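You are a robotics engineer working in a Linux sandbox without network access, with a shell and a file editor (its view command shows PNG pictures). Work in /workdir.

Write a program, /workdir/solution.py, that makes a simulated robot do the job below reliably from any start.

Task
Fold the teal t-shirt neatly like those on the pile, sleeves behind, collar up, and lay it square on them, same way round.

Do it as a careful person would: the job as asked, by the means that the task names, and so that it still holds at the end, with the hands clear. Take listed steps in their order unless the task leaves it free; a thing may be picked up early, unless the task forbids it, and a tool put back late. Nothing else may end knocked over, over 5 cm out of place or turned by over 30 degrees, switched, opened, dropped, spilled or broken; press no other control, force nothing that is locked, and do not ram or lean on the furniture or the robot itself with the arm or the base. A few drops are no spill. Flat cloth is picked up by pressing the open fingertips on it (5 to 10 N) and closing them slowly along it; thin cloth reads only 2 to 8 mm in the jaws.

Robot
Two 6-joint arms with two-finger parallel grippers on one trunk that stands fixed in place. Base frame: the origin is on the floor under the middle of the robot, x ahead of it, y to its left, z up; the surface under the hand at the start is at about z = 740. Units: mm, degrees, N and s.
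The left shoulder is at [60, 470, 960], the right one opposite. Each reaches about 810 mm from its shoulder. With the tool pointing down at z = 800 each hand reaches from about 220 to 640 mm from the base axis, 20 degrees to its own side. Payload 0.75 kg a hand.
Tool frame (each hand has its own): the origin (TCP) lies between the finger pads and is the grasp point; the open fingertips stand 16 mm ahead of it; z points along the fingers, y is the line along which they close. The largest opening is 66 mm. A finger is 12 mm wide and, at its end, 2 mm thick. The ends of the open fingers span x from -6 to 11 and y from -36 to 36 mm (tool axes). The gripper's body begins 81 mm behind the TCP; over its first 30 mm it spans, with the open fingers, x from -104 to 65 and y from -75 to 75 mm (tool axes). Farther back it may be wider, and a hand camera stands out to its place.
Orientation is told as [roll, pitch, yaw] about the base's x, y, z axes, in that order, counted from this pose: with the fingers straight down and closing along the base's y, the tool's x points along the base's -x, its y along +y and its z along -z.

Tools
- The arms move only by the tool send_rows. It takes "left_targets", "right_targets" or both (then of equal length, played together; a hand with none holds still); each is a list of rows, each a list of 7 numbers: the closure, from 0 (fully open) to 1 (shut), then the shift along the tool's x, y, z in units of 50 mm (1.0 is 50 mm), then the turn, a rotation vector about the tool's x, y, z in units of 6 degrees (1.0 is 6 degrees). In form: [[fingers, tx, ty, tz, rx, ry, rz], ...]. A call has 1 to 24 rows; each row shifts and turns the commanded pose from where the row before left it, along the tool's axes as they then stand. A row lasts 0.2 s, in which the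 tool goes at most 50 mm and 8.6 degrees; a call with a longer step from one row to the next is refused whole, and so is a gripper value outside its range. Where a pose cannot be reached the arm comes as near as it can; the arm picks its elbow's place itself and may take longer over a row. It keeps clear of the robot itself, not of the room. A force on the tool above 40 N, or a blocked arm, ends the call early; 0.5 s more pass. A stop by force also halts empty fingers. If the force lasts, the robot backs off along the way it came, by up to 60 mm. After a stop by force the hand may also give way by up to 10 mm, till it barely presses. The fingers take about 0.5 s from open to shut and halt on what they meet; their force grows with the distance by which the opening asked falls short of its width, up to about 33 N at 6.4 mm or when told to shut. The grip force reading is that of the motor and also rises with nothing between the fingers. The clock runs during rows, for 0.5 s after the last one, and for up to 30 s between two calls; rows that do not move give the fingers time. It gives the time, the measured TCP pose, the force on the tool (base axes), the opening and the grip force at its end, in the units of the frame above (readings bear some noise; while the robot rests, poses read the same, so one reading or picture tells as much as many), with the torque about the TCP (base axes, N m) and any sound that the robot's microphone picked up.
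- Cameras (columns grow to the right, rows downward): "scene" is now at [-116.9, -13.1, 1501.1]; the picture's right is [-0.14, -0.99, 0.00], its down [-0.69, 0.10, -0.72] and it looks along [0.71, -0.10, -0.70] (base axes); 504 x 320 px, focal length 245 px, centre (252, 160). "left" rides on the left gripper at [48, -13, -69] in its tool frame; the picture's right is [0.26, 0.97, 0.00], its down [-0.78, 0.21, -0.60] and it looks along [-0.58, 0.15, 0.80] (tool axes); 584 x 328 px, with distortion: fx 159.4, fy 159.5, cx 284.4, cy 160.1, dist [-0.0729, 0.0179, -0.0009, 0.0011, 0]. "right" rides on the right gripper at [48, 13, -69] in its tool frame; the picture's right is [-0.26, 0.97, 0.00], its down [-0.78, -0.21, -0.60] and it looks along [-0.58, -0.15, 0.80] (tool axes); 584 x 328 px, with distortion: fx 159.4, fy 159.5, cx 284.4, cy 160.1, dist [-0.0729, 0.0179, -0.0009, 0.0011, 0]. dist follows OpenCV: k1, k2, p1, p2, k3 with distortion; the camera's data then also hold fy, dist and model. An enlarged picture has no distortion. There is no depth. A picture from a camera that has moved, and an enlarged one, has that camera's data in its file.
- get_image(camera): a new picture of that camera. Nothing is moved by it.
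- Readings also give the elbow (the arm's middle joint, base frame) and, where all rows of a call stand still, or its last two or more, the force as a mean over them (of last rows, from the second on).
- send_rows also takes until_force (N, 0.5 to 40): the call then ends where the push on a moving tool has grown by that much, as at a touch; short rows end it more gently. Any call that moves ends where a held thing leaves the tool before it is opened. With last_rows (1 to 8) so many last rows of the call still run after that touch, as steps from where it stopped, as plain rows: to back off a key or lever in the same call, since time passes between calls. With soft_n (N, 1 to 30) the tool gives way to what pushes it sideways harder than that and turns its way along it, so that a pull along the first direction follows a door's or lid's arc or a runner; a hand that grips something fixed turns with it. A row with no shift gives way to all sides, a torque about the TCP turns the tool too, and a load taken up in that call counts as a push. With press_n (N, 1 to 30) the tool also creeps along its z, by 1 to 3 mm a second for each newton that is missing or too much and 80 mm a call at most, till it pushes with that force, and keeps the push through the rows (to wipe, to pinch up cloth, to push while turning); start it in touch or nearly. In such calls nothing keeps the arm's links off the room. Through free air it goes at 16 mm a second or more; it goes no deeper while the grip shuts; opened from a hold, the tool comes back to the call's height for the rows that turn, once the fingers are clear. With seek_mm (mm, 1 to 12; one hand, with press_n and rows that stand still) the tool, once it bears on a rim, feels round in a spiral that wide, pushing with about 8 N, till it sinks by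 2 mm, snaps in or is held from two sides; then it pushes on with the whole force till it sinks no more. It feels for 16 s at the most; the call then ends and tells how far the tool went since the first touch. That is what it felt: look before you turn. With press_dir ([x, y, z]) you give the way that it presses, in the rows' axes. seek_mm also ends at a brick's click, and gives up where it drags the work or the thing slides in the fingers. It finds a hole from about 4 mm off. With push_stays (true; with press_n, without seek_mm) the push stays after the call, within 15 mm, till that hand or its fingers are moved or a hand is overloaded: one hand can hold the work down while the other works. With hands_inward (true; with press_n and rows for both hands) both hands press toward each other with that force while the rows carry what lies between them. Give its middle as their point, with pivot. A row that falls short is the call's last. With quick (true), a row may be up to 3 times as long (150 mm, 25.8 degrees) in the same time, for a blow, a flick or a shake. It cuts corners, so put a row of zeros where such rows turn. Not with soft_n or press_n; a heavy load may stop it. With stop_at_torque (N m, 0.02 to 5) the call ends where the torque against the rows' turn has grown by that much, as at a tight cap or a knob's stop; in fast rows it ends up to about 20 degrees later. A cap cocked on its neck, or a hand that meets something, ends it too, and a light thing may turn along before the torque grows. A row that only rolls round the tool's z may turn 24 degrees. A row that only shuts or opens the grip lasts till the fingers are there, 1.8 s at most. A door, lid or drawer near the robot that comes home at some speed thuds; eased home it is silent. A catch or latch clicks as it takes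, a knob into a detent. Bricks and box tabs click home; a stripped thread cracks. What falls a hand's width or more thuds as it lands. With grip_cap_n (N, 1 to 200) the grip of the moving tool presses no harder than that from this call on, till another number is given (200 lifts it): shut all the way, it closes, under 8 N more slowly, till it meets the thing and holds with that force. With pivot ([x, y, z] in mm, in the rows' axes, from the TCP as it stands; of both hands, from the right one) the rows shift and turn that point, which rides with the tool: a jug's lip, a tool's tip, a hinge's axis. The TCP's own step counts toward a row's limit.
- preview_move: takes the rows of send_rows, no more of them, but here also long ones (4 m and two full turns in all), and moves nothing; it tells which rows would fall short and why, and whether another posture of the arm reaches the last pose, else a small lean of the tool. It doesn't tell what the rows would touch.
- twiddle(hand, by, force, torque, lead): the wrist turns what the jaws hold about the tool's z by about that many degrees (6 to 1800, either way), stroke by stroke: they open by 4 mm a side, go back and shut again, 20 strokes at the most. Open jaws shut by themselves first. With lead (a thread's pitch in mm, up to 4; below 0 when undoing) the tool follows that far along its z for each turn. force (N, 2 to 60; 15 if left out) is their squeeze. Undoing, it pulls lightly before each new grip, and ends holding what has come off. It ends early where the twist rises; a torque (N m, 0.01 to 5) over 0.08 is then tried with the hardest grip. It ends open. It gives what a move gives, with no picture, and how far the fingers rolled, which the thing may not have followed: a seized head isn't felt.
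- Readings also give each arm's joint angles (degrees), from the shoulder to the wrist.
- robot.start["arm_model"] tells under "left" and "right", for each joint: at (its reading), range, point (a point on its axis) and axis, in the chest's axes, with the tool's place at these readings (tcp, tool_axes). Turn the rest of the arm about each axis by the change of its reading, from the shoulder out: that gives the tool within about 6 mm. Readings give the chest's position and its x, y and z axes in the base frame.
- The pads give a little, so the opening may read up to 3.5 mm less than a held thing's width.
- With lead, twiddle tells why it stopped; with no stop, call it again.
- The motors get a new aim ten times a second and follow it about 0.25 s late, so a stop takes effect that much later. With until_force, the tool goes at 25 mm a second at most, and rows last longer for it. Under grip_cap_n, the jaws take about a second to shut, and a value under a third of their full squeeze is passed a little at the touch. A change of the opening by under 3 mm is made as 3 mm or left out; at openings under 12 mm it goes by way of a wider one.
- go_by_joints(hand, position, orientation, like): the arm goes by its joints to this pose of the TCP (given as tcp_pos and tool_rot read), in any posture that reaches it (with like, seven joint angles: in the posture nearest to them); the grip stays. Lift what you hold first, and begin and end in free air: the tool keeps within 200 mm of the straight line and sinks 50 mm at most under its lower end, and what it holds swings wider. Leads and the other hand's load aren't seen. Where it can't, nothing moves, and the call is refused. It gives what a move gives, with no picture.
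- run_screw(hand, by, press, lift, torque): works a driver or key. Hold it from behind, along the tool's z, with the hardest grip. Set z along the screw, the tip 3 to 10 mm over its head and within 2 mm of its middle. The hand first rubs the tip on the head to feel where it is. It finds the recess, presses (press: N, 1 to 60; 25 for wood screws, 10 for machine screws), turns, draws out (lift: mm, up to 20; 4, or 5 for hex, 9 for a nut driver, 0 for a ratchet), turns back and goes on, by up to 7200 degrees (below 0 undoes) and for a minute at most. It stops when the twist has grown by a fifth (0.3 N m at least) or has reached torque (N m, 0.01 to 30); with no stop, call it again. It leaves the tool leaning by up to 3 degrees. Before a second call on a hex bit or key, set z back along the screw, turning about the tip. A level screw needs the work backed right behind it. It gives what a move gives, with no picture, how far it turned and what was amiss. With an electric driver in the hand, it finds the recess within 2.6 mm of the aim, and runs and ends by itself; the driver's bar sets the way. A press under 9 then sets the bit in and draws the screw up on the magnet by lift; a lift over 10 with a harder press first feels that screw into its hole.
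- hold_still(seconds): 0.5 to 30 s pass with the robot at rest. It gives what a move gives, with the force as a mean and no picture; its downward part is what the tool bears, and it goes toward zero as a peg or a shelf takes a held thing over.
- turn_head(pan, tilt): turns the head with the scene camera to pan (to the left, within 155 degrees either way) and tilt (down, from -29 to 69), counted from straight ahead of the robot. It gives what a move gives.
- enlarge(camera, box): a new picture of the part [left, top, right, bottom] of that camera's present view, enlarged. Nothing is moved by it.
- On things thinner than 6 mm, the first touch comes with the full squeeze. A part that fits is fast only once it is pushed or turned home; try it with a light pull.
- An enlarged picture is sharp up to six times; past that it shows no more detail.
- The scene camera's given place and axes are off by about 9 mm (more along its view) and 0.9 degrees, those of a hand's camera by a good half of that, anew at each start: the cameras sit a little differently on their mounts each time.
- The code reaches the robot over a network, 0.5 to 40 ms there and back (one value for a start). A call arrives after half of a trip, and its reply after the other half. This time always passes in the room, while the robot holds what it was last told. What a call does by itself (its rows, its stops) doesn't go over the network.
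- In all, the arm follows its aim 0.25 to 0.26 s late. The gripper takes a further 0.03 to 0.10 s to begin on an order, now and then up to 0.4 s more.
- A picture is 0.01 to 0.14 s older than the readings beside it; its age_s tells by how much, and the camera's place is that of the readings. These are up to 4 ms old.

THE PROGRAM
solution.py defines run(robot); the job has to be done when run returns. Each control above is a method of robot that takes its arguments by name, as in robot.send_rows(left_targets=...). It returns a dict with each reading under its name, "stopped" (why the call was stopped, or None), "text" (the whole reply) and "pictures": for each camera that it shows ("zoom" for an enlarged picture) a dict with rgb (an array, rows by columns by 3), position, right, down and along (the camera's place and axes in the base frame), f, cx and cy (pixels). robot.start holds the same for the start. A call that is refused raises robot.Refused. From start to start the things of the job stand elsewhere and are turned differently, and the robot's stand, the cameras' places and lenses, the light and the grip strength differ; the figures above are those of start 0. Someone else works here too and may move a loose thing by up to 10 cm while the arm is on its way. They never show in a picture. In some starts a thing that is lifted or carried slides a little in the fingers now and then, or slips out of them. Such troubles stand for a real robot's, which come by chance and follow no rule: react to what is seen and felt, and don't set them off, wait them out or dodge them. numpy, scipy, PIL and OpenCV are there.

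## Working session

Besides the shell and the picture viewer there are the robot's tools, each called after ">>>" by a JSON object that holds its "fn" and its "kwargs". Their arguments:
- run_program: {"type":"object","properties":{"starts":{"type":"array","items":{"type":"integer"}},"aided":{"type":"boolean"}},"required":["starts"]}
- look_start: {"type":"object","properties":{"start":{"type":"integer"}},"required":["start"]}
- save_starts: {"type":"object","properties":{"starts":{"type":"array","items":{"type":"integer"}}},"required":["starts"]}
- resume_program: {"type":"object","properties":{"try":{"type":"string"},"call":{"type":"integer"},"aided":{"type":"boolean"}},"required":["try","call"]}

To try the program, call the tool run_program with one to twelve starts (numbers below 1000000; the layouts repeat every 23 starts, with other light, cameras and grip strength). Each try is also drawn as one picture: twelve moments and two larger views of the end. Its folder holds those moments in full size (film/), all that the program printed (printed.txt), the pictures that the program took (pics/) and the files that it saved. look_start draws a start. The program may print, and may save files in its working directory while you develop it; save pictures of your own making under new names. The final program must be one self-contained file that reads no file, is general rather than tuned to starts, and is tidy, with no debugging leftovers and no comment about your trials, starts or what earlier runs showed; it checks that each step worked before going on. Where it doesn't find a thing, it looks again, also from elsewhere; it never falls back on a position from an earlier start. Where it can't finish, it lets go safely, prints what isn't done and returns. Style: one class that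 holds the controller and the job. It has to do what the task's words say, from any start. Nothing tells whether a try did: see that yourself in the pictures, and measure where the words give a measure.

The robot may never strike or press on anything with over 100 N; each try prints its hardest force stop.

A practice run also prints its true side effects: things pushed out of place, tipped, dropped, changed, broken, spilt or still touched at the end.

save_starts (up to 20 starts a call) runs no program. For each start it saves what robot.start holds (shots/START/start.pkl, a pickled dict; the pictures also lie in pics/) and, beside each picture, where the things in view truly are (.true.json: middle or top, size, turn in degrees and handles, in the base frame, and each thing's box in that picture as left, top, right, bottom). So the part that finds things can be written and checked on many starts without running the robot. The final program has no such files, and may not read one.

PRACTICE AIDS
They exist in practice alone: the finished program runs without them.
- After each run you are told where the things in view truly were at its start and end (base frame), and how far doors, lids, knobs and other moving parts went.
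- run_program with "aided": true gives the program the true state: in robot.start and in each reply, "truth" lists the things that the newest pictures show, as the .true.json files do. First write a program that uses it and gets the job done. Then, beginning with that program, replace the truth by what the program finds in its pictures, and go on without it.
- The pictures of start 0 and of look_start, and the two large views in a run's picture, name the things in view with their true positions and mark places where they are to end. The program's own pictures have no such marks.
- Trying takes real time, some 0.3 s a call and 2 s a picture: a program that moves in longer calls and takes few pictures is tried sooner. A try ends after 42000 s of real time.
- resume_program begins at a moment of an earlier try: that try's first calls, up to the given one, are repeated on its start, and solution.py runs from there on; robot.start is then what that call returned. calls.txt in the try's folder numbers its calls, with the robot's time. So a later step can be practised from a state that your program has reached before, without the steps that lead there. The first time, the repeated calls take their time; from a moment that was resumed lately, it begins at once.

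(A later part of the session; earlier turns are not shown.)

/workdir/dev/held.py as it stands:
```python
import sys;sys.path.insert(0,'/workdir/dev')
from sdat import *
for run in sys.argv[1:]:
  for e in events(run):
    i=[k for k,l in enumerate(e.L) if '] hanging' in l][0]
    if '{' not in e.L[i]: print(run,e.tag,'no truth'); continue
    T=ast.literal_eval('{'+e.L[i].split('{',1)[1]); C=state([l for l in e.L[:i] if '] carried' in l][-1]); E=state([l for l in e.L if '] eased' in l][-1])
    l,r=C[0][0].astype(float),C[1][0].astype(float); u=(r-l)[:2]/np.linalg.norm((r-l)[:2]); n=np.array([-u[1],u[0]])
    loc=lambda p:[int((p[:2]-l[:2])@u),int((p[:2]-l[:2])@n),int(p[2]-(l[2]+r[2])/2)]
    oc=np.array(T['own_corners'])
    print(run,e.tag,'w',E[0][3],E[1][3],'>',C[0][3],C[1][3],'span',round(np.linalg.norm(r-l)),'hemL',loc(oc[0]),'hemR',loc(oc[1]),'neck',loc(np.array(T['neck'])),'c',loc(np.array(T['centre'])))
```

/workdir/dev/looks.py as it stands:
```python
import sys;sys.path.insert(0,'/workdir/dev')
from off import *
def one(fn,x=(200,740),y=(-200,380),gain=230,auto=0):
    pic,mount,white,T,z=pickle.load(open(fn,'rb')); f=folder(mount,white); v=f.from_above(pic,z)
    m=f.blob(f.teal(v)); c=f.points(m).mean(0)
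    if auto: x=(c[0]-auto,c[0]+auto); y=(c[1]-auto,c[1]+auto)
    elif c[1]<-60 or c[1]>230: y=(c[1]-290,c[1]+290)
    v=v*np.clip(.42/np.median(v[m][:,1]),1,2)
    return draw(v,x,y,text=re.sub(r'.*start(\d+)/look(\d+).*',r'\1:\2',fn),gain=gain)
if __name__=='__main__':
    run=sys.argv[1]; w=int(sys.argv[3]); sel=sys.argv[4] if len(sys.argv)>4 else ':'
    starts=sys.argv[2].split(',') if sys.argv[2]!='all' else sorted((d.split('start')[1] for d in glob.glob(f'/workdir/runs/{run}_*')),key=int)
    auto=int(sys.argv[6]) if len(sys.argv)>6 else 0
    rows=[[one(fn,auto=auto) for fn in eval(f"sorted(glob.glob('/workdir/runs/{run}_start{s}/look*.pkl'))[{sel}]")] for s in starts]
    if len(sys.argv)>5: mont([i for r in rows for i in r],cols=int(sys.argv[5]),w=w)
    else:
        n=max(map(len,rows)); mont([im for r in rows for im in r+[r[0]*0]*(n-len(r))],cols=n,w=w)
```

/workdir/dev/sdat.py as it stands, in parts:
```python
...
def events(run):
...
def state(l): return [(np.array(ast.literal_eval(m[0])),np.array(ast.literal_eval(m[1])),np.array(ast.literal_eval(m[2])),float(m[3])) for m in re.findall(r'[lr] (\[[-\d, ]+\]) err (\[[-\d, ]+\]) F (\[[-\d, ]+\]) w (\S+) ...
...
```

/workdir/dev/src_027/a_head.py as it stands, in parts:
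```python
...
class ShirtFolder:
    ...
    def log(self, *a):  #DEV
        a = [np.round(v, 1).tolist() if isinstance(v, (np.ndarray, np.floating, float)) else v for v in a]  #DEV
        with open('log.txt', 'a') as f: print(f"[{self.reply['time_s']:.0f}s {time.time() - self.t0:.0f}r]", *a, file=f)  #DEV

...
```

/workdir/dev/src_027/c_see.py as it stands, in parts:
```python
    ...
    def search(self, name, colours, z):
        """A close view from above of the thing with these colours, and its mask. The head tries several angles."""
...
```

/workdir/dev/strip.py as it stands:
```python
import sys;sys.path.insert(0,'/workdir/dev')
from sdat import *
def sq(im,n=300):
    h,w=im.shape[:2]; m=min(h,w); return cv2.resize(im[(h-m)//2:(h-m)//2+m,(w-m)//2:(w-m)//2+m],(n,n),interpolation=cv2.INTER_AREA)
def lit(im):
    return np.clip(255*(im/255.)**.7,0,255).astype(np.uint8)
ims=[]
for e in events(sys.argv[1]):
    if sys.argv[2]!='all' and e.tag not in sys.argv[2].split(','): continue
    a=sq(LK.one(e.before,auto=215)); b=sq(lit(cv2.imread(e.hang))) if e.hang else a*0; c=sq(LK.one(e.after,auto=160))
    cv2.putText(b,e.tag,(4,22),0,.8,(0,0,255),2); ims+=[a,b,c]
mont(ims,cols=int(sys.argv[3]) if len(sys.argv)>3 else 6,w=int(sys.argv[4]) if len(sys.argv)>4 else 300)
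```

```bash
cd /workdir; ls runs | tail -30; cat dev/sdat.py; python3 dev/neat.py 027 | cut -c1-200; cp pics/a.png pics/b.png; python3 dev/held.py 027 030
```

```text
026_start3
026_start6
026_start7
026_start9
027_start0
027_start1
027_start10
027_start13
027_start15
027_start16
027_start3
027_start4
027_start5
027_start6
027_start8
027_start9
028_start0
029_start1
030_start0
030_start1
030_start10
030_start13
030_start15
030_start16
030_start3
030_start4
030_start5
030_start6
030_start8
030_start9
import sys;sys.path.insert(0,'/workdir/dev')
from decide import *
import looks as LK
def events(run):
  for d in sorted(glob.glob(f'/workdir/runs/{run}_*'),key=lambda d:int(re.search(r'start(\d+)',d)[1])):
    L=open(d+'/log.txt').read().split('\n'); k=0
    for i,l in enumerate(L):
        if '] hanging' not in l: continue
        a=[j for j in range(i) if '] look' in L[j]][-1]; b=[j for j in range(i,len(L)) if '] look' in L[j]][0]
        t=float(re.match(r'\[(\d+)s',l)[1]); C=[float(c.split()[1]) for c in open(d+'/calls.txt') if 'enlarge' in c]; Z=sorted(glob.glob(d+'/pics/*zoom.png'))
        z=[j for j in range(len(C)) if abs(C[j]-t)<1.6]
        yield types.SimpleNamespace(tag=d.split('start')[1]+'abcd'[k],d=d,L=L[a:b+3],before=f"{d}/look{int(L[a].split()[3]):02d}.pkl",after=f"{d}/look{int(L[b].split()[3]):02d}.pkl",hang=Z[z[0]] if z and z[0]<len(Z) else None,variant=[l for l in L if 'variant' in l][0][-1] if any('variant' in l for l in L) else '')
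        k+=1
def state(l): return [(np.array(ast.literal_eval(m[0])),np.array(ast.literal_eval(m[1])),np.array(ast.literal_eval(m[2])),float(m[3])) for m in re.findall(r'[lr] (\[[-\d, ]+\]) err (\[[-\d, ]+\]) F (\[[-\d, ]+\]) w (\S+)',l)]
if __name__=='__main__':
  for e in events(sys.argv[1]):
    i=[k for k,l in enumerate(e.L) if '] hanging' in l][0]; half=float(e.L[i].split()[3]); C=[state(l) for l in e.L if '] carried' in l]; n=len([l for l in e.L[:i] if '] carried' in l])
    sp=lambda c:round(np.linalg.norm((c[0][0]-c[1][0])[:2])-2*half)
    E=state([l for l in e.L if '] eased' in l][0]); P=state([l for l in e.L if '] pressed' in l][-1])
    pile=re.search(r'pile (\[.*?\] \S+)',e.L[i+1])[1]
    pin=[l for l in e.L if '] pinch ' in l][0].split('pinch')[1].replace('.0,',',')
    print(e.tag,'v'+e.variant,round(half),'gap',sp(P),sp(E),[sp(c) for c in C[:n]],[sp(c) for c in C[n:]],'w',E[0][3],E[1][3],'>',C[-1][0][3],C[-1][1][3],'dz',[int(c[0][0][2]-c[1][0][2]) for c in C[n:]],pile)
027:0 [216 191] fill 0.90 out [10  4  2  3] print 4031 [-14.  -2.] ext [101. 119.] wr 1.3 0.01
027:1 [228 182] fill 0.88 out [10 14  1  2] print 4428 [-12.   2.] ext [108. 123.] wr 1.4 0.02
027:3 [223 184] fill 0.84 out [ 7  5  1 15] print 3920 [-47.  -7.] ext [107.  91.] wr 1.6 0.03
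027:4 [227 178] fill 0.85 out [13 14  1  7] print 3367 [-15.  -2.] ext [110. 117.] wr 1.6 0.02
027:5 [254 200] fill 0.83 out [16 13  3 10] print 4533 [-6. 17.] ext [107. 118.] wr 1.5 0.03
027:5 [245 198] fill 0.83 out [19 12  7  1] print 4304 [-16.   8.] ext [110. 118.] wr 1.9 0.06
027:5 [234 197] fill 0.88 out [12  3  2  3] print 4376 [-9.  5.] ext [109. 116.] wr 2.0 0.08
027:6 [224 196] fill 0.88 out [14  6  4  2] print 3926 [-37.  -0.] ext [102. 114.] wr 1.7 0.03
027:8 [235 185] fill 0.85 out [16  6  5  7] print 3219 [-11.  11.] ext [109. 118.] wr 3.9 0.22
027:8 [225 222] fill 0.81 out [10  7  3 11] print 3490 [10. 23.] ext [ 86. 139.] wr 4.5 0.25
027:8 [258 220] fill 0.81 out [12 19  2  8] print 4319 [ 9. 18.] ext [104. 120.] wr 2.6 0.12
027:8 [238 223] fill 0.79 out [13 17  1 11] print 3732 [-3. 21.] ext [112. 117.] wr 3.0 0.13
027:9 [296 193] fill 0.82 out [12 11  7 14] print 4103 [10.  4.] ext [ 90. 118.] wr 3.8 0.22
027:9 [228 196] fill 0.81 out [12 12  6 10] print 4072 [-17.  -5.] ext [111. 120.] wr 2.1 0.07
027:9 [219 199] fill 0.77 out [12 13  4 23] print 3919 [-25.   1.] ext [105. 124.] wr 2.1 0.08
027:10 [240 201] fill 0.76 out [11 19  7 10] print 4560 [-8.  2.] ext [111. 121.] wr 3.0 0.20
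027:10 [239 176] fill 0.80 out [13 14  1 14] print 4095 [-21.  -2.] ext [111. 115.] wr 3.0 0.18
027:10 [262 185] fill 0.82 out [21 22  2  4] print 3498 [-6.  8.] ext [104. 107.] wr 3.6 0.24
027:10 [262 189] fill 0.75 out [24 18  6 13] print 3987 [-20.   2.] ext [101. 120.] wr 3.3 0.20
027:13 [225 215] fill 0.84 out [12  2  8 15] print 4280 [-28.  12.] ext [110. 120.] wr 2.0 0.08
027:15 [225 188] fill 0.85 out [ 6 20  2  1] print 3821 [-19. -11.] ext [103. 100.] wr 3.0 0.18
027:15 [319 183] fill 0.79 out [22  7 16  7] print 4416 [  6. -18.] ext [115.  90.] wr 9.3 0.52
027:15 [223 200] fill 0.85 out [12  8  2 11] print 4273 [-31.   1.] ext [113. 123.] wr 2.9 0.16
027:15 [230 195] fill 0.86 out [12 18  2  1] print 3960 [-15.   1.] ext [110. 119.] wr 2.4 0.11
027:16 [246 174] fill 0.84 out [15  7  2  8] print 3096 [-8. -3.] ext [84. 86.] wr 5.2 0.21
027:16 [235 177] fill 0.86 out [19  7  1  4] print 4316 [-9. -7.] ext [111. 115.] wr 1.6 0.03
027 0a w 6.9 4.8 > 6.7 4.8 span 169 hemL [186, 1, -32] hemR [154, 37, -245] neck [203, -7, -78] c [83, 2, -105]
027 1a w 8.1 5.9 > 4.7 5.9 span 173 hemL [185, 3, -56] hemR [157, 19, -244] neck [208, -13, -76] c [87, -3, -107]
027 3a w 5.6 3.9 > 5.3 3.9 span 186 hemL [204, -5, -14] hemR [206, 13, -242] neck [196, -16, -86] c [94, -2, -114]
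027 4a w 5.9 6.2 > 5.9 5.9 span 172 hemL [198, 5, -14] hemR [205, 25, -232] neck [214, -15, -70] c [103, -1, -107]
027 5a w 5.9 4.0 > 5.7 3.8 span 178 hemL [170, 14, -56] hemR [128, 61, -232] neck [215, -13, -81] c [87, 0, -106]
027 5b w 6.3 3.8 > 6.3 3.6 span 165 hemL [179, 7, -63] hemR [163, 39, -229] neck [205, -21, -62] c [86, -1, -102]
027 5c w 6.3 4.0 > 6.3 3.8 span 163 hemL [167, 3, -55] hemR [152, 48, -218] neck [206, -20, -71] c [83, -5, -105]
027 6a w 7.8 5.1 > 4.3 5.1 span 176 hemL [205, 8, -48] hemR [198, 16, -226] neck [206, -14, -81] c [98, -2, -105]
027 8a w 6.2 4.5 > 5.3 4.2 span 179 hemL [175, 8, -69] hemR [161, 58, -224] neck [215, -10, -80] c [94, 0, -105]
027 8b w 3.4 4.8 > 3.1 4.2 span 164 hemL [166, -6, -70] hemR [117, 66, -199] neck [206, -13, -72] c [84, -5, -105]
027 8c w 4.5 4.5 > 4.5 4.2 span 170 hemL [158, 8, -80] hemR [127, 61, -204] neck [212, -12, -74] c [85, -2, -104]
027 8d w 4.8 4.8 > 4.8 4.8 span 167 hemL [174, 4, -62] hemR [166, 32, -222] neck [208, -9, -76] c [87, -2, -103]
027 9a w 3.6 3.2 > 3.5 3.2 span 184 hemL [-8, 38, -195] hemR [4, 9, -301] neck [222, -18, -59] c [70, -5, -122]
027 9b w 4.3 4.2 > 4.3 4.0 span 184 hemL [202, 3, -27] hemR [189, 15, -245] neck [223, -21, -62] c [105, -1, -104]
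027 9c w 4.3 4.8 > 4.2 4.7 span 154 hemL [183, 5, -38] hemR [181, 14, -241] neck [198, -14, -63] c [87, -2, -102]
027 10a w 6.4 2.9 > 6.2 2.9 span 166 hemL [184, 5, -46] hemR [156, 66, -234] neck [206, -14, -78] c [87, 2, -116]
027 10b w 6.3 2.8 > 5.7 2.7 span 164 hemL [185, 11, -51] hemR [160, 48, -250] neck [197, -12, -76] c [84, 2, -120]
027 10c w 4.9 3.1 > 4.8 2.9 span 158 hemL [4, 29, -188] hemR [69, 10, -311] neck [199, -13, -72] c [62, 1, -129]
027 10d w 7.8 2.9 > 2.7 2.9 span 165 hemL [190, 16, -36] hemR [139, 84, -246] neck [210, -9, -64] c [91, 3, -118]
027 13a w 5.5 6.9 > 5.3 4.1 span 171 hemL [177, 21, -69] hemR [172, 34, -231] neck [206, -10, -84] c [86, 3, -105]
027 15a w 4.6 4.1 > 4.3 4.1 span 176 hemL [212, 4, -47] hemR [193, 25, -244] neck [207, -7, -69] c [99, 0, -110]
027 15b w 3.5 3.5 > 3.2 3.5 span 173 hemL [-9, -20, -218] hemR [24, 38, -329] neck [216, -35, -66] c [75, 1, -152]
027 15c w 5.2 4.1 > 4.1 4.1 span 175 hemL [201, 9, -39] hemR [215, 4, -229] neck [212, -18, -64] c [105, -2, -105]
027 15d w 5.2 6.7 > 4.9 5.8 span 173 hemL [194, 4, -60] hemR [183, 5, -239] neck [211, -15, -58] c [95, -3, -105]
027 16a w 7.0 2.5 > 6.7 2.4 span 169 hemL [2, 58, -199] hemR [74, 10, -312] neck [193, -6, -84] c [51, 3, -134]
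027 16b w 3.4 3.8 > 3.4 3.6 span 162 hemL [191, 29, -35] hemR [164, 27, -271] neck [194, -8, -71] c [86, 1, -115]
030 0a w 6.3 8.4 > 6.1 4.8 span 169 hemL [193, 0, -33] hemR [156, 16, -248] neck [203, -22, -64] c [88, -5, -102]
030 1a w 5.0 8.1 > 4.7 4.7 span 167 hemL [174, 5, -62] hemR [162, 10, -235] neck [202, -16, -74] c [83, -3, -104]
030 3a w 4.8 3.1 > 4.5 3.1 span 178 hemL [209, 7, -32] hemR [205, 13, -248] neck [181, -11, -70] c [86, -2, -109]
030 4a w 7.8 4.0 > 4.0 4.0 span 161 hemL [179, 3, -68] hemR [141, 55, -240] neck [203, -24, -77] c [85, -1, -116]
030 5a w 5.9 3.8 > 5.9 3.8 span 177 hemL [169, 0, -55] hemR [145, 41, -238] neck [208, -32, -74] c [88, -4, -103]
030 6a w 4.7 7.0 > 4.3 4.7 span 168 hemL [196, 3, -33] hemR [184, 18, -247] neck [206, -22, -69] c [94, -4, -108]
030 8a w 6.2 5.6 > 6.2 5.6 span 170 hemL [189, 2, -57] hemR [177, 26, -233] neck [213, -14, -71] c [94, -6, -103]
030 9a w 4.3 3.5 > 4.2 3.4 span 176 hemL [177, 0, -53] hemR [136, 56, -232] neck [217, -22, -53] c [91, 0, -102]
030 15a w 4.3 4.9 > 4.3 4.9 span 162 hemL [195, 6, -59] hemR [198, 12, -240] neck [201, -8, -65] c [93, -2, -108]
030 16a w 4.3 2.9 > 4.3 2.9 span 170 hemL [10, 17, -198] hemR [20, 14, -315] neck [190, -5, -83] c [49, 2, -129]
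```

View /workdir/pics/b.png

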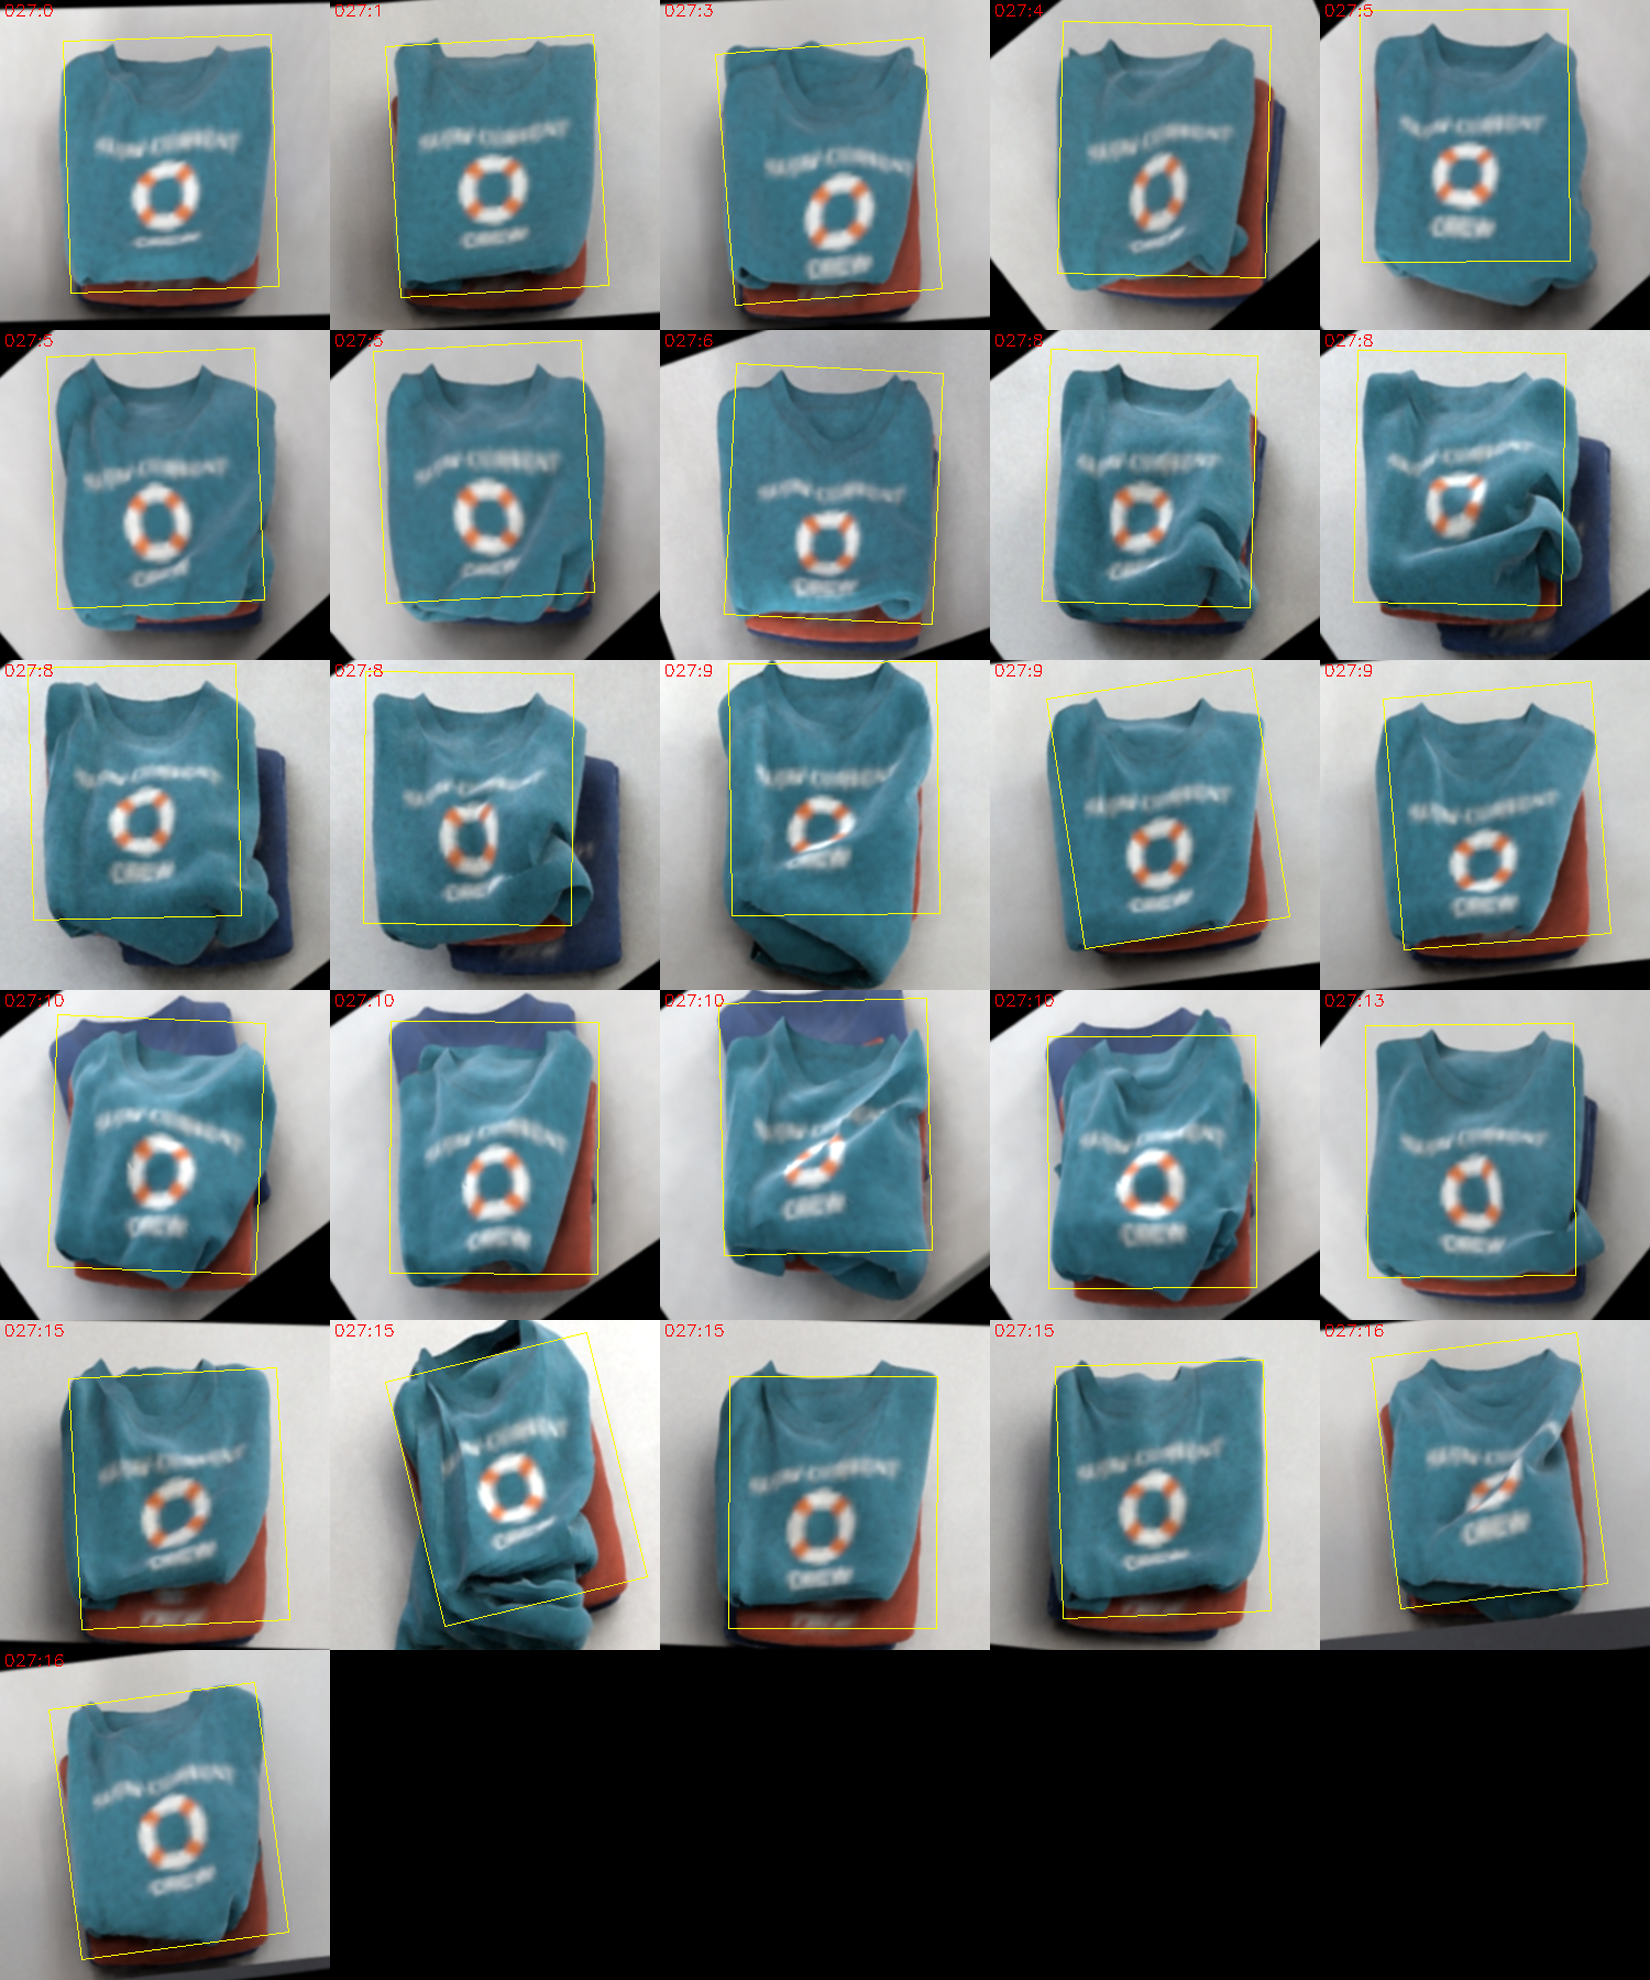

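```bash
cd /workdir; cat > dev/xdat.py <<'E'
import sys;sys.path.insert(0,'/workdir/dev')
from sdat import *
def tr(l): return ast.literal_eval('{'+l.split('{',1)[1]) if '{' in l else None
for run in sys.argv[1:]:
  for e in events(run):
    L=open(e.d+'/log.txt').read().split('\n'); a=L.index(e.L[0])
    looks=[j for j in range(a+1) if '] look' in L[j]]
    # the X step: last look before a pinch of two with 'taut'
    t=[j for j in range(a) if '] taut' in L[j]][-1]; b=[j for j in looks if j<t][-1]
    F=tr(L[b]); H=tr(L[a]); i=[k for k,l in enumerate(e.L) if '] hanging' in l][0]; T=tr(e.L[i])
    if not(F and H and T): print(e.tag,'none'); continue
    oc=np.array(F['own_corners'])[:,:2]; nk=np.array(F['neck'])[:2]; hm=(oc[0]+oc[1])/2; u=(nk-hm)/np.linalg.norm(nk-hm)
    E=state([l for l in L[b:t] if '] eased' in l][0]); 
    s1=f"flat len {np.linalg.norm(nk-hm):.0f} w {np.linalg.norm(oc[0]-oc[1]):.0f} pinch from hem {[int((p[0][:2]-hm)@u) for p in E]} w {E[0][3]} {E[1][3]}"
    fit=[l for l in e.L if '] fit' in l][0]; p=np.array(ast.literal_eval(re.search(r'fit (\[.*?\])',fit)[1])); A=np.array([np.cos(np.radians(p[2])),np.sin(np.radians(p[2]))]); Lf=np.array([-A[1],A[0]])
    loc=lambda q:[int((np.array(q)[:2]-p[:2])@A),int((np.array(q)[:2]-p[:2])@Lf)]
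    oc=H['own_corners']; E=state([l for l in e.L if '] eased' in l][-1])
    s2=f"| halved end {p[3]:.0f} hemL {loc(oc[0])} hemR {loc(oc[1])} neck {loc(H['neck'])} pinch {loc(E[0][0])} {loc(E[1][0])}"
    C=state([l for l in e.L[:i] if '] carried' in l][-1]); l,r=C[0][0].astype(float),C[1][0].astype(float); u=(r-l)[:2]/np.linalg.norm((r-l)[:2]); n=np.array([-u[1],u[0]])
    loc=lambda p:[int((p[:2]-l[:2])@u),int((p[:2]-l[:2])@n),int(p[2]-(l[2]+r[2])/2)]; oc=np.array(T['own_corners'])
    print(run,e.tag.ljust(3),s1,s2,'| hang',round(np.linalg.norm(r-l)),loc(oc[1]))
E
python3 dev/xdat.py 027 030
```

```text
027 0a  flat len 416 w 291 pinch from hem [211, 209] w 7.3 3.1 | halved end -84 hemL [115, 141] hemR [97, -167] neck [132, -1] pinch [-69, 89] [82, 87] | hang 169 [154, 37, -245]
027 1a  flat len 416 w 287 pinch from hem [211, 214] w 3.1 3.7 | halved end -91 hemL [104, 135] hemR [60, -149] neck [126, -6] pinch [-76, 90] [85, 92] | hang 173 [157, 19, -244]
027 3a  flat len 413 w 267 pinch from hem [222, 226] w 3.4 6.2 | halved end -93 hemL [123, 119] hemR [122, -172] neck [110, -18] pinch [-78, 89] [85, 89] | hang 186 [206, 13, -242]
027 4a  flat len 417 w 274 pinch from hem [218, 222] w 3.1 3.1 | halved end -84 hemL [120, 122] hemR [114, -168] neck [128, -14] pinch [-70, 90] [85, 85] | hang 172 [205, 25, -232]
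027 5a  flat len 415 w 290 pinch from hem [204, 208] w 4.2 2.5 | halved end -92 hemL [95, 144] hemR [58, -128] neck [130, -6] pinch [-76, 89] [87, 90] | hang 178 [128, 61, -232]
027 5b  flat len 424 w 294 pinch from hem [212, 218] w 3.6 2.5 | halved end -90 hemL [110, 161] hemR [104, -144] neck [134, 5] pinch [-69, 90] [82, 87] | hang 165 [163, 39, -229]
027 5c  flat len 419 w 289 pinch from hem [213, 206] w 4.4 3.4 | halved end -89 hemL [101, 167] hemR [100, -150] neck [131, -1] pinch [-66, 88] [84, 89] | hang 163 [152, 48, -218]
027 6a  flat len 418 w 313 pinch from hem [219, 221] w 4.3 7.4 | halved end -84 hemL [126, 156] hemR [108, -135] neck [130, -11] pinch [-66, 91] [82, 89] | hang 176 [198, 16, -226]
027 8a  flat len 418 w 303 pinch from hem [196, 217] w 6.2 5.3 | halved end -93 hemL [98, 159] hemR [104, -144] neck [131, -3] pinch [-77, 91] [85, 86] | hang 179 [161, 58, -224]
027 8b  flat len 409 w 280 pinch from hem [211, 206] w 3.4 4.2 | halved end -90 hemL [101, 153] hemR [69, -115] neck [128, 0] pinch [-71, 89] [78, 91] | hang 164 [117, 66, -199]
027 8c  flat len 405 w 284 pinch from hem [200, 204] w 5.3 3.4 | halved end -91 hemL [95, 147] hemR [80, -133] neck [131, -2] pinch [-71, 90] [81, 87] | hang 170 [127, 61, -204]
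027 8d  flat len 408 w 299 pinch from hem [202, 207] w 3.9 3.9 | halved end -94 hemL [93, 162] hemR [87, -142] neck [129, -3] pinch [-73, 90] [80, 88] | hang 167 [166, 32, -222]
027 9a  flat len 415 w 287 pinch from hem [205, 203] w 4.3 3.2 | halved end -94 hemL [94, 139] hemR [85, -160] neck [133, -1] pinch [-80, 92] [83, 86] | hang 184 [4, 9, -301]
027 9b  flat len 418 w 304 pinch from hem [209, 210] w 5.7 2.3 | halved end -94 hemL [114, 151] hemR [99, -169] neck [132, 1] pinch [-77, 92] [83, 85] | hang 184 [189, 15, -245]
027 9c  flat len 418 w 296 pinch from hem [209, 206] w 3.2 3.6 | halved end -83 hemL [123, 154] hemR [118, -160] neck [131, 10] pinch [-61, 90] [74, 90] | hang 154 [181, 14, -241]
027 10a flat len 413 w 291 pinch from hem [215, 216] w 3.4 2.7 | halved end -79 hemL [120, 144] hemR [128, -162] neck [121, -5] pinch [-64, 91] [86, 92] | hang 166 [156, 66, -234]
027 10b flat len 418 w 310 pinch from hem [222, 224] w 5.5 2.9 | halved end -87 hemL [125, 154] hemR [128, -168] neck [114, -8] pinch [-68, 91] [83, 89] | hang 164 [160, 48, -250]
027 10c flat len 415 w 314 pinch from hem [221, 213] w 3.2 5.5 | halved end -81 hemL [120, 162] hemR [125, -159] neck [125, 1] pinch [-62, 91] [83, 92] | hang 158 [69, 10, -311]
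027 10d flat len 411 w 300 pinch from hem [219, 207] w 5.0 4.1 | halved end -85 hemL [127, 138] hemR [118, -176] neck [118, 10] pinch [-64, 93] [82, 92] | hang 165 [139, 84, -246]
027 13a flat len 417 w 293 pinch from hem [206, 226] w 3.5 3.5 | halved end -84 hemL [112, 149] hemR [104, -137] neck [130, -7] pinch [-67, 91] [84, 88] | hang 171 [172, 34, -231]
027 15a flat len 419 w 318 pinch from hem [223, 224] w 6.7 4.6 | halved end -85 hemL [131, 147] hemR [100, -153] neck [122, -5] pinch [-72, 91] [82, 89] | hang 176 [193, 25, -244]
027 15b flat len 413 w 293 pinch from hem [218, 214] w 4.9 3.5 | halved end -79 hemL [130, 154] hemR [127, -165] neck [126, -13] pinch [-66, 93] [81, 88] | hang 173 [24, 38, -329]
027 15c flat len 412 w 284 pinch from hem [217, 219] w 3.8 3.2 | halved end -81 hemL [121, 140] hemR [118, -161] neck [121, -11] pinch [-68, 91] [84, 87] | hang 175 [215, 4, -229]
027 15d flat len 388 w 286 pinch from hem [210, 202] w 7.2 2.9 | halved end -85 hemL [124, 147] hemR [103, -159] neck [127, 8] pinch [-69, 91] [85, 90] | hang 173 [183, 5, -239]
027 16a flat len 420 w 293 pinch from hem [219, 231] w 3.6 3.8 | halved end -84 hemL [123, 134] hemR [122, -171] neck [113, -20] pinch [-70, 90] [83, 88] | hang 169 [74, 10, -312]
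027 16b flat len 375 w 281 pinch from hem [213, 205] w 5.6 3.4 | halved end -76 hemL [130, 128] hemR [115, -176] neck [122, -1] pinch [-62, 92] [83, 89] | hang 162 [164, 27, -271]
030 0a  flat len 420 w 280 pinch from hem [211, 216] w 2.9 3.4 | halved end -84 hemL [118, 135] hemR [92, -162] neck [132, -3] pinch [-67, 93] [79, 92] | hang 169 [156, 16, -248]
030 1a  flat len 410 w 290 pinch from hem [203, 215] w 5.0 3.4 | halved end -88 hemL [105, 144] hemR [77, -134] neck [126, -4] pinch [-71, 94] [78, 95] | hang 167 [162, 10, -235]
030 3a  flat len 424 w 296 pinch from hem [234, 233] w 3.1 3.6 | halved end -94 hemL [137, 127] hemR [105, -113] neck [101, -7] pinch [-77, 93] [75, 96] | hang 178 [205, 13, -248]
030 4a  flat len 418 w 312 pinch from hem [223, 224] w 3.1 3.1 | halved end -81 hemL [126, 150] hemR [123, -170] neck [128, -10] pinch [-64, 92] [74, 93] | hang 161 [141, 55, -240]
030 5a  flat len 420 w 293 pinch from hem [207, 215] w 4.0 5.0 | halved end -92 hemL [94, 149] hemR [88, -146] neck [134, -6] pinch [-74, 90] [78, 91] | hang 177 [145, 41, -238]
030 6a  flat len 421 w 312 pinch from hem [218, 222] w 6.6 3.5 | halved end -85 hemL [122, 145] hemR [105, -168] neck [129, -5] pinch [-68, 91] [77, 91] | hang 168 [184, 18, -247]
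030 8a  flat len 418 w 307 pinch from hem [205, 213] w 3.4 3.1 | halved end -89 hemL [103, 166] hemR [107, -155] neck [132, -3] pinch [-72, 93] [77, 98] | hang 170 [177, 26, -233]
030 9a  flat len 420 w 273 pinch from hem [213, 203] w 3.6 5.2 | halved end -94 hemL [101, 129] hemR [61, -147] neck [134, 8] pinch [-76, 93] [75, 98] | hang 176 [136, 56, -232]
030 15a flat len 416 w 295 pinch from hem [223, 218] w 3.5 3.2 | halved end -82 hemL [125, 148] hemR [122, -167] neck [125, -7] pinch [-63, 92] [75, 96] | hang 162 [198, 12, -240]
030 16a flat len 422 w 284 pinch from hem [226, 227] w 7.4 6.0 | halved end -82 hemL [127, 127] hemR [122, -176] neck [120, -14] pinch [-65, 94] [74, 92] | hang 170 [20, 14, -315]
```

```bash
cd /workdir; which gcc cc g++ clang tcc; python3 -c "import mujoco" ; python3 -c "import numba"; nproc; free -g; python3 dev/strip.py 030 all 6 300
```

```text
2
               total        used        free      shared  buff/cache   available
Mem:               3           0           3           0           0           3
Swap:              0           0           0which: no gcc in (/usr/local/sbin:/usr/local/bin:/usr/sbin:/usr/bin:/sbin:/bin)
which: no cc in (/usr/local/sbin:/usr/local/bin:/usr/sbin:/usr/bin:/sbin:/bin)
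which: no g++ in (/usr/local/sbin:/usr/local/bin:/usr/sbin:/usr/bin:/sbin:/bin)
which: no clang in (/usr/local/sbin:/usr/local/bin:/usr/sbin:/usr/bin:/sbin:/bin)
which: no tcc in (/usr/local/sbin:/usr/local/bin:/usr/sbin:/usr/bin:/sbin:/bin)
Traceback (most recent call last):
  File "<string>", line 1, in <module>
    import numba
ModuleNotFoundError: No module named 'numba'
```

View /workdir/pics/a.png

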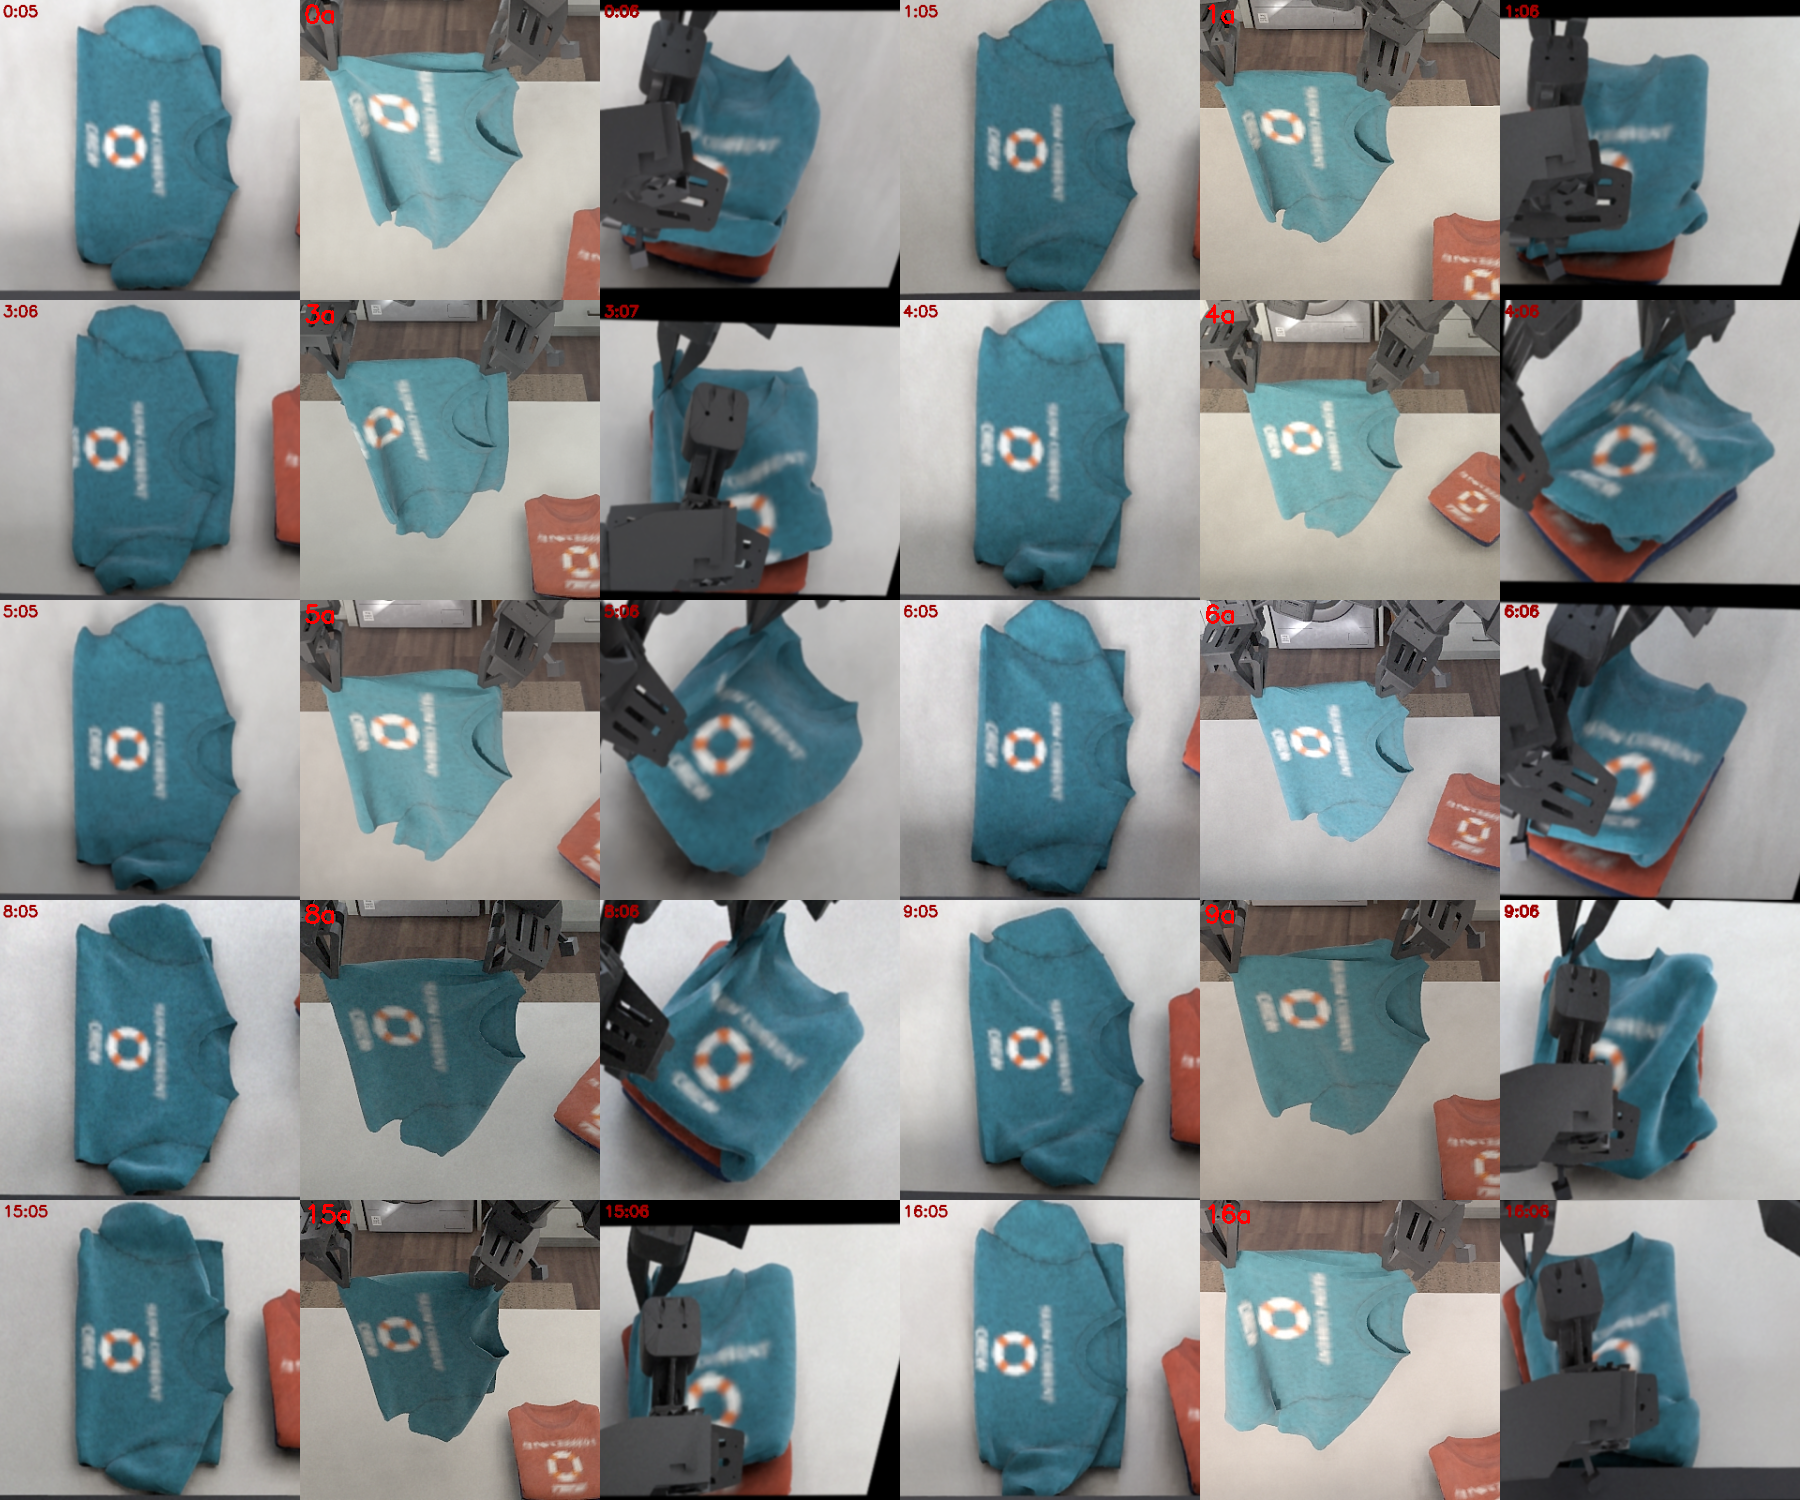

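```bash
cd /workdir; python3 - <<'E'
import sys;sys.path.insert(0,'/workdir/dev')
from sdat import *
for run in ('027','030'):
  for e in events(run):
    pin=[l for l in e.L if '] pinch ' in l][-1].split('pinch')[1].replace('.0,',',')
    P=state([l for l in e.L if '] pressed' in l][-1]); Q=state([l for l in e.L if '] pinched' in l][-1]);E=state([l for l in e.L if '] eased' in l][-1])
    i=[k for k,l in enumerate(e.L) if '] hanging' in l][0]; T=ast.literal_eval('{'+e.L[i].split('{',1)[1]); oc=np.array(T['own_corners'])
    pile=re.search(r'pile (\[.*?\] \S+)',e.L[i+1])[1]
    print(run,e.tag.ljust(3),pin,'r z',P[1][0][2],Q[1][0][2],'F',P[1][2],Q[1][2],'skid',(Q[1][0]-P[1][0])[:2],'w',E[1][3],'MISS' if oc[0][2]<980 else '',pile)
E
```

```text
027 0a   [517.1, 199.8, -90.1, 6.0] [516.8, 43.8, 74.9, 39.0] r z 745 745 F [-3 -4  8] [1 3 7] skid [-6  2] w 4.8  [383.6, -166.1] 0.6
027 1a   [505.7, 195.7, -88.8, 0.0] [509, 33.7, 83.7, 39.0] r z 754 754 F [ 4  1 11] [ 4  4 10] skid [-6 -3] w 5.9  [345.6, -176.1] -1.0
027 3a   [529.1, 204.2, -90, 6.0] [529.2, 38.2, 67.5, 39.0] r z 745 745 F [-2 -3  8] [3 6 7] skid [-6  1] w 3.9  [396.0, -164.0] 0.0
027 4a   [523, 198.8, -90.7, 3.0] [521, 42.9, 74.3, 42.0] r z 746 746 F [-3 -4 10] [3 2 9] skid [-7  1] w 6.2  [504.8, -233.7] -41.3
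027 5a   [507.9, 199.3, -89.7, 9.0] [508.9, 35.3, 75.3, 33.0] r z 741 741 F [-5 -4  8] [1 2 8] skid [-3 -2] w 4.0  [413.1, -262.5] -42.1
027 5b   [513, 188.5, -89.5, 12.0] [514.4, 37.5, 75.5, 36.0] r z 742 741 F [-5 -5  8] [1 1 8] skid [-5  1] w 3.8  [434.6, -243.8] -40.0
027 5c   [508.1, 194.1, -89.4, 12.0] [509.6, 43.1, 75.6, 36.0] r z 743 742 F [-3 -4  7] [2 1 8] skid [-2 -2] w 4.0  [434.6, -243.8] -40.0
027 6a   [521.4, 200.2, -91, 3.0] [518.6, 45.2, 74, 42.0] r z 746 747 F [-3 -3  8] [0 1 8] skid [-8  1] w 5.1  [454.7, -197.4] -23.4
027 8a   [512.8, 193.8, -90, 9.0] [512.9, 29.8, 75, 33.0] r z 743 743 F [-2 -2  8] [-1  0  8] skid [-5  2] w 4.5  [460.2, -216.5] -38.8
027 8b   [513.1, 195.2, -88.7, 6.0] [516.4, 43.3, 76.3, 42.0] r z 743 743 F [-5 -4  8] [2 4 9] skid [-4  0] w 4.8  [499.3, -213.0] -36.6
027 8c   [511, 189.3, -89.3, 12.0] [512.9, 36.3, 75.7, 36.0] r z 743 743 F [-4 -4  8] [2 3 9] skid [-5  1] w 4.5  [499.5, -212.9] -36.6
027 8d   [508.5, 190.1, -90.8, 6.0] [506.2, 35.1, 81.7, 36.0] r z 742 742 F [-4 -5  8] [2 3 8] skid [-2  0] w 4.8  [499.3, -212.9] -36.6
027 9a   [508.7, 200.6, -88.7, 6.0] [512.3, 35.6, 76.3, 36.0] r z 735 736 F [-6 -7  7] [2 3 6] skid [-5  3] w 3.2 MISS [377.5, -159.0] 0.0
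027 9b   [511, 206.6, -84.5, 12.0] [526.8, 43.4, 65.5, 39.0] r z 738 739 F [-6 -6  7] [2 3 6] skid [-6  2] w 4.2  [377.5, -159.0] 0.0
027 9c   [508, 194.6, -89.8, 21.0] [508.4, 59.6, 67.7, 39.0] r z 739 738 F [-5 -3  6] [0 1 8] skid [-4 -2] w 4.8  [379.6, -167.3] -3.2
027 10a  [523.9, 194.3, -87.4, 9.0] [530.8, 43.5, 70.1, 42.0] r z 746 744 F [-4 -4  9] [2 2 8] skid [-2 -4] w 2.9  [418.6, -248.7] -41.7
027 10b  [527.8, 188.5, -88.8, 15.0] [531, 39.6, 68.7, 39.0] r z 747 744 F [-4 -4  8] [2 3 8] skid [-3 -4] w 2.8  [413.7, -251.1] -36.8
027 10c  [524.4, 190.9, -87, 18.0] [532, 49.1, 63, 42.0] r z 749 746 F [-4 -4  9] [3 2 7] skid [-3 -4] w 3.1 MISS [413.6, -251.1] -36.8
027 10d  [534.5, 188, -87.7, 18.0] [540.3, 43.1, 62.3, 42.0] r z 748 746 F [ 0 -1  7] [2 2 8] skid [-4 -3] w 2.9  [413.6, -251.2] -37.1
027 13a  [515, 195.6, -90.5, 12.0] [513.7, 41.6, 74.5, 36.0] r z 747 747 F [-3 -4 11] [-1  1 10] skid [-6  0] w 6.9  [491.1, -239.4] -51.3
027 15a  [521.8, 198.9, -91.3, 6.0] [518.2, 40.9, 73.7, 39.0] r z 751 752 F [1 0 9] [ 3  3 10] skid [-7  0] w 4.1  [389.6, -153.5] 4.8
027 15b  [514.1, 203.7, -86.5, 18.0] [523.3, 53, 63.5, 39.0] r z 751 752 F [1 0 8] [2 4 9] skid [-7  0] w 3.5 MISS [388.4, -153.3] 2.4
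027 15c  [522.3, 201.4, -89, 12.0] [524.9, 46.4, 68.5, 39.0] r z 751 752 F [ 1  0 10] [0 2 9] skid [-8  0] w 4.1  [391.3, -152.7] 2.3
027 15d  [519.8, 202.5, -88.2, 9.0] [524.6, 45.6, 69.3, 39.0] r z 752 752 F [ 1  1 10] [ 2  2 10] skid [-5 -2] w 6.7  [388.9, -151.2] 8.3
027 16a  [517.5, 204, -89.2, 12.0] [519.6, 48, 68.3, 39.0] r z 755 754 F [ 1  0 11] [ 0  2 10] skid [-9 -1] w 2.5 MISS [335.5, -129.1] 1.2
027 16b  [520.6, 198.2, -88.4, 12.0] [524.7, 49.2, 69.1, 42.0] r z 756 755 F [ 3  3 11] [ 1  4 10] skid [-9 -3] w 3.8  [335.7, -129.6] 1.3
030 0a   [512.4, 197.4, -90.7, 9.0] [510.6, 41.4, 74.3, 36.0] r z 745 745 F [-5 -6  7] [-3 -2  7] skid [-1  4] w 8.4  [365.8, -199.5] -12.8
030 1a   [507.6, 198.8, -90.6, 0.0] [506, 39.8, 81.9, 39.0] r z 754 754 F [-5 -4 10] [-4 -2 10] skid [1 3] w 8.1  [345.7, -188.4] -5.7
030 3a   [523.2, 201.1, -90.7, 0.0] [521.2, 35.1, 74.3, 39.0] r z 745 746 F [-4 -4  8] [-2  0  8] skid [1 6] w 3.1  [396.5, -152.0] 0.0
030 4a   [523.2, 206.8, -91.4, 12.0] [519.4, 53.9, 66.1, 39.0] r z 746 747 F [-5 -5  7] [-4 -4  7] skid [-3  6] w 4.0  [510.9, -230.5] -46.2
030 5a   [508.3, 204, -89.2, 6.0] [510.5, 39, 75.8, 36.0] r z 740 741 F [ -8 -10   9] [-4 -3  8] skid [-3  8] w 3.8  [421.0, -248.8] -43.3
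030 6a   [523.6, 199, -92.1, 6.0] [517.9, 42.1, 72.9, 39.0] r z 746 746 F [-4 -4  7] [-1  1  6] skid [-3  6] w 7.0  [459.1, -186.7] -23.2
030 8a   [515.4, 191.6, -90.7, 0.0] [513.5, 31.6, 81.8, 39.0] r z 743 743 F [-5 -4  7] [-2 -1  6] skid [2 3] w 5.6  [498.2, -226.4] -38.3
030 9a   [507.8, 203.3, -86.1, 9.0] [519.2, 37.7, 71.4, 36.0] r z 735 737 F [-6 -7  7] [-1  0  8] skid [-3  6] w 3.5  [381.0, -152.5] 0.0
030 15a  [519.2, 197.7, -90.8, 6.0] [517.2, 46.7, 74.2, 42.0] r z 752 752 F [-6 -5 11] [-1  0  7] skid [-1  3] w 4.9  [386.1, -143.7] 4.4
030 16a  [523.1, 202.5, -89.9, 12.0] [523.4, 47.5, 67.6, 39.0] r z 755 754 F [-4 -5 10] [-4 -5 12] skid [-5  7] w 2.9 MISS [333.6, -152.6] 11.6
```

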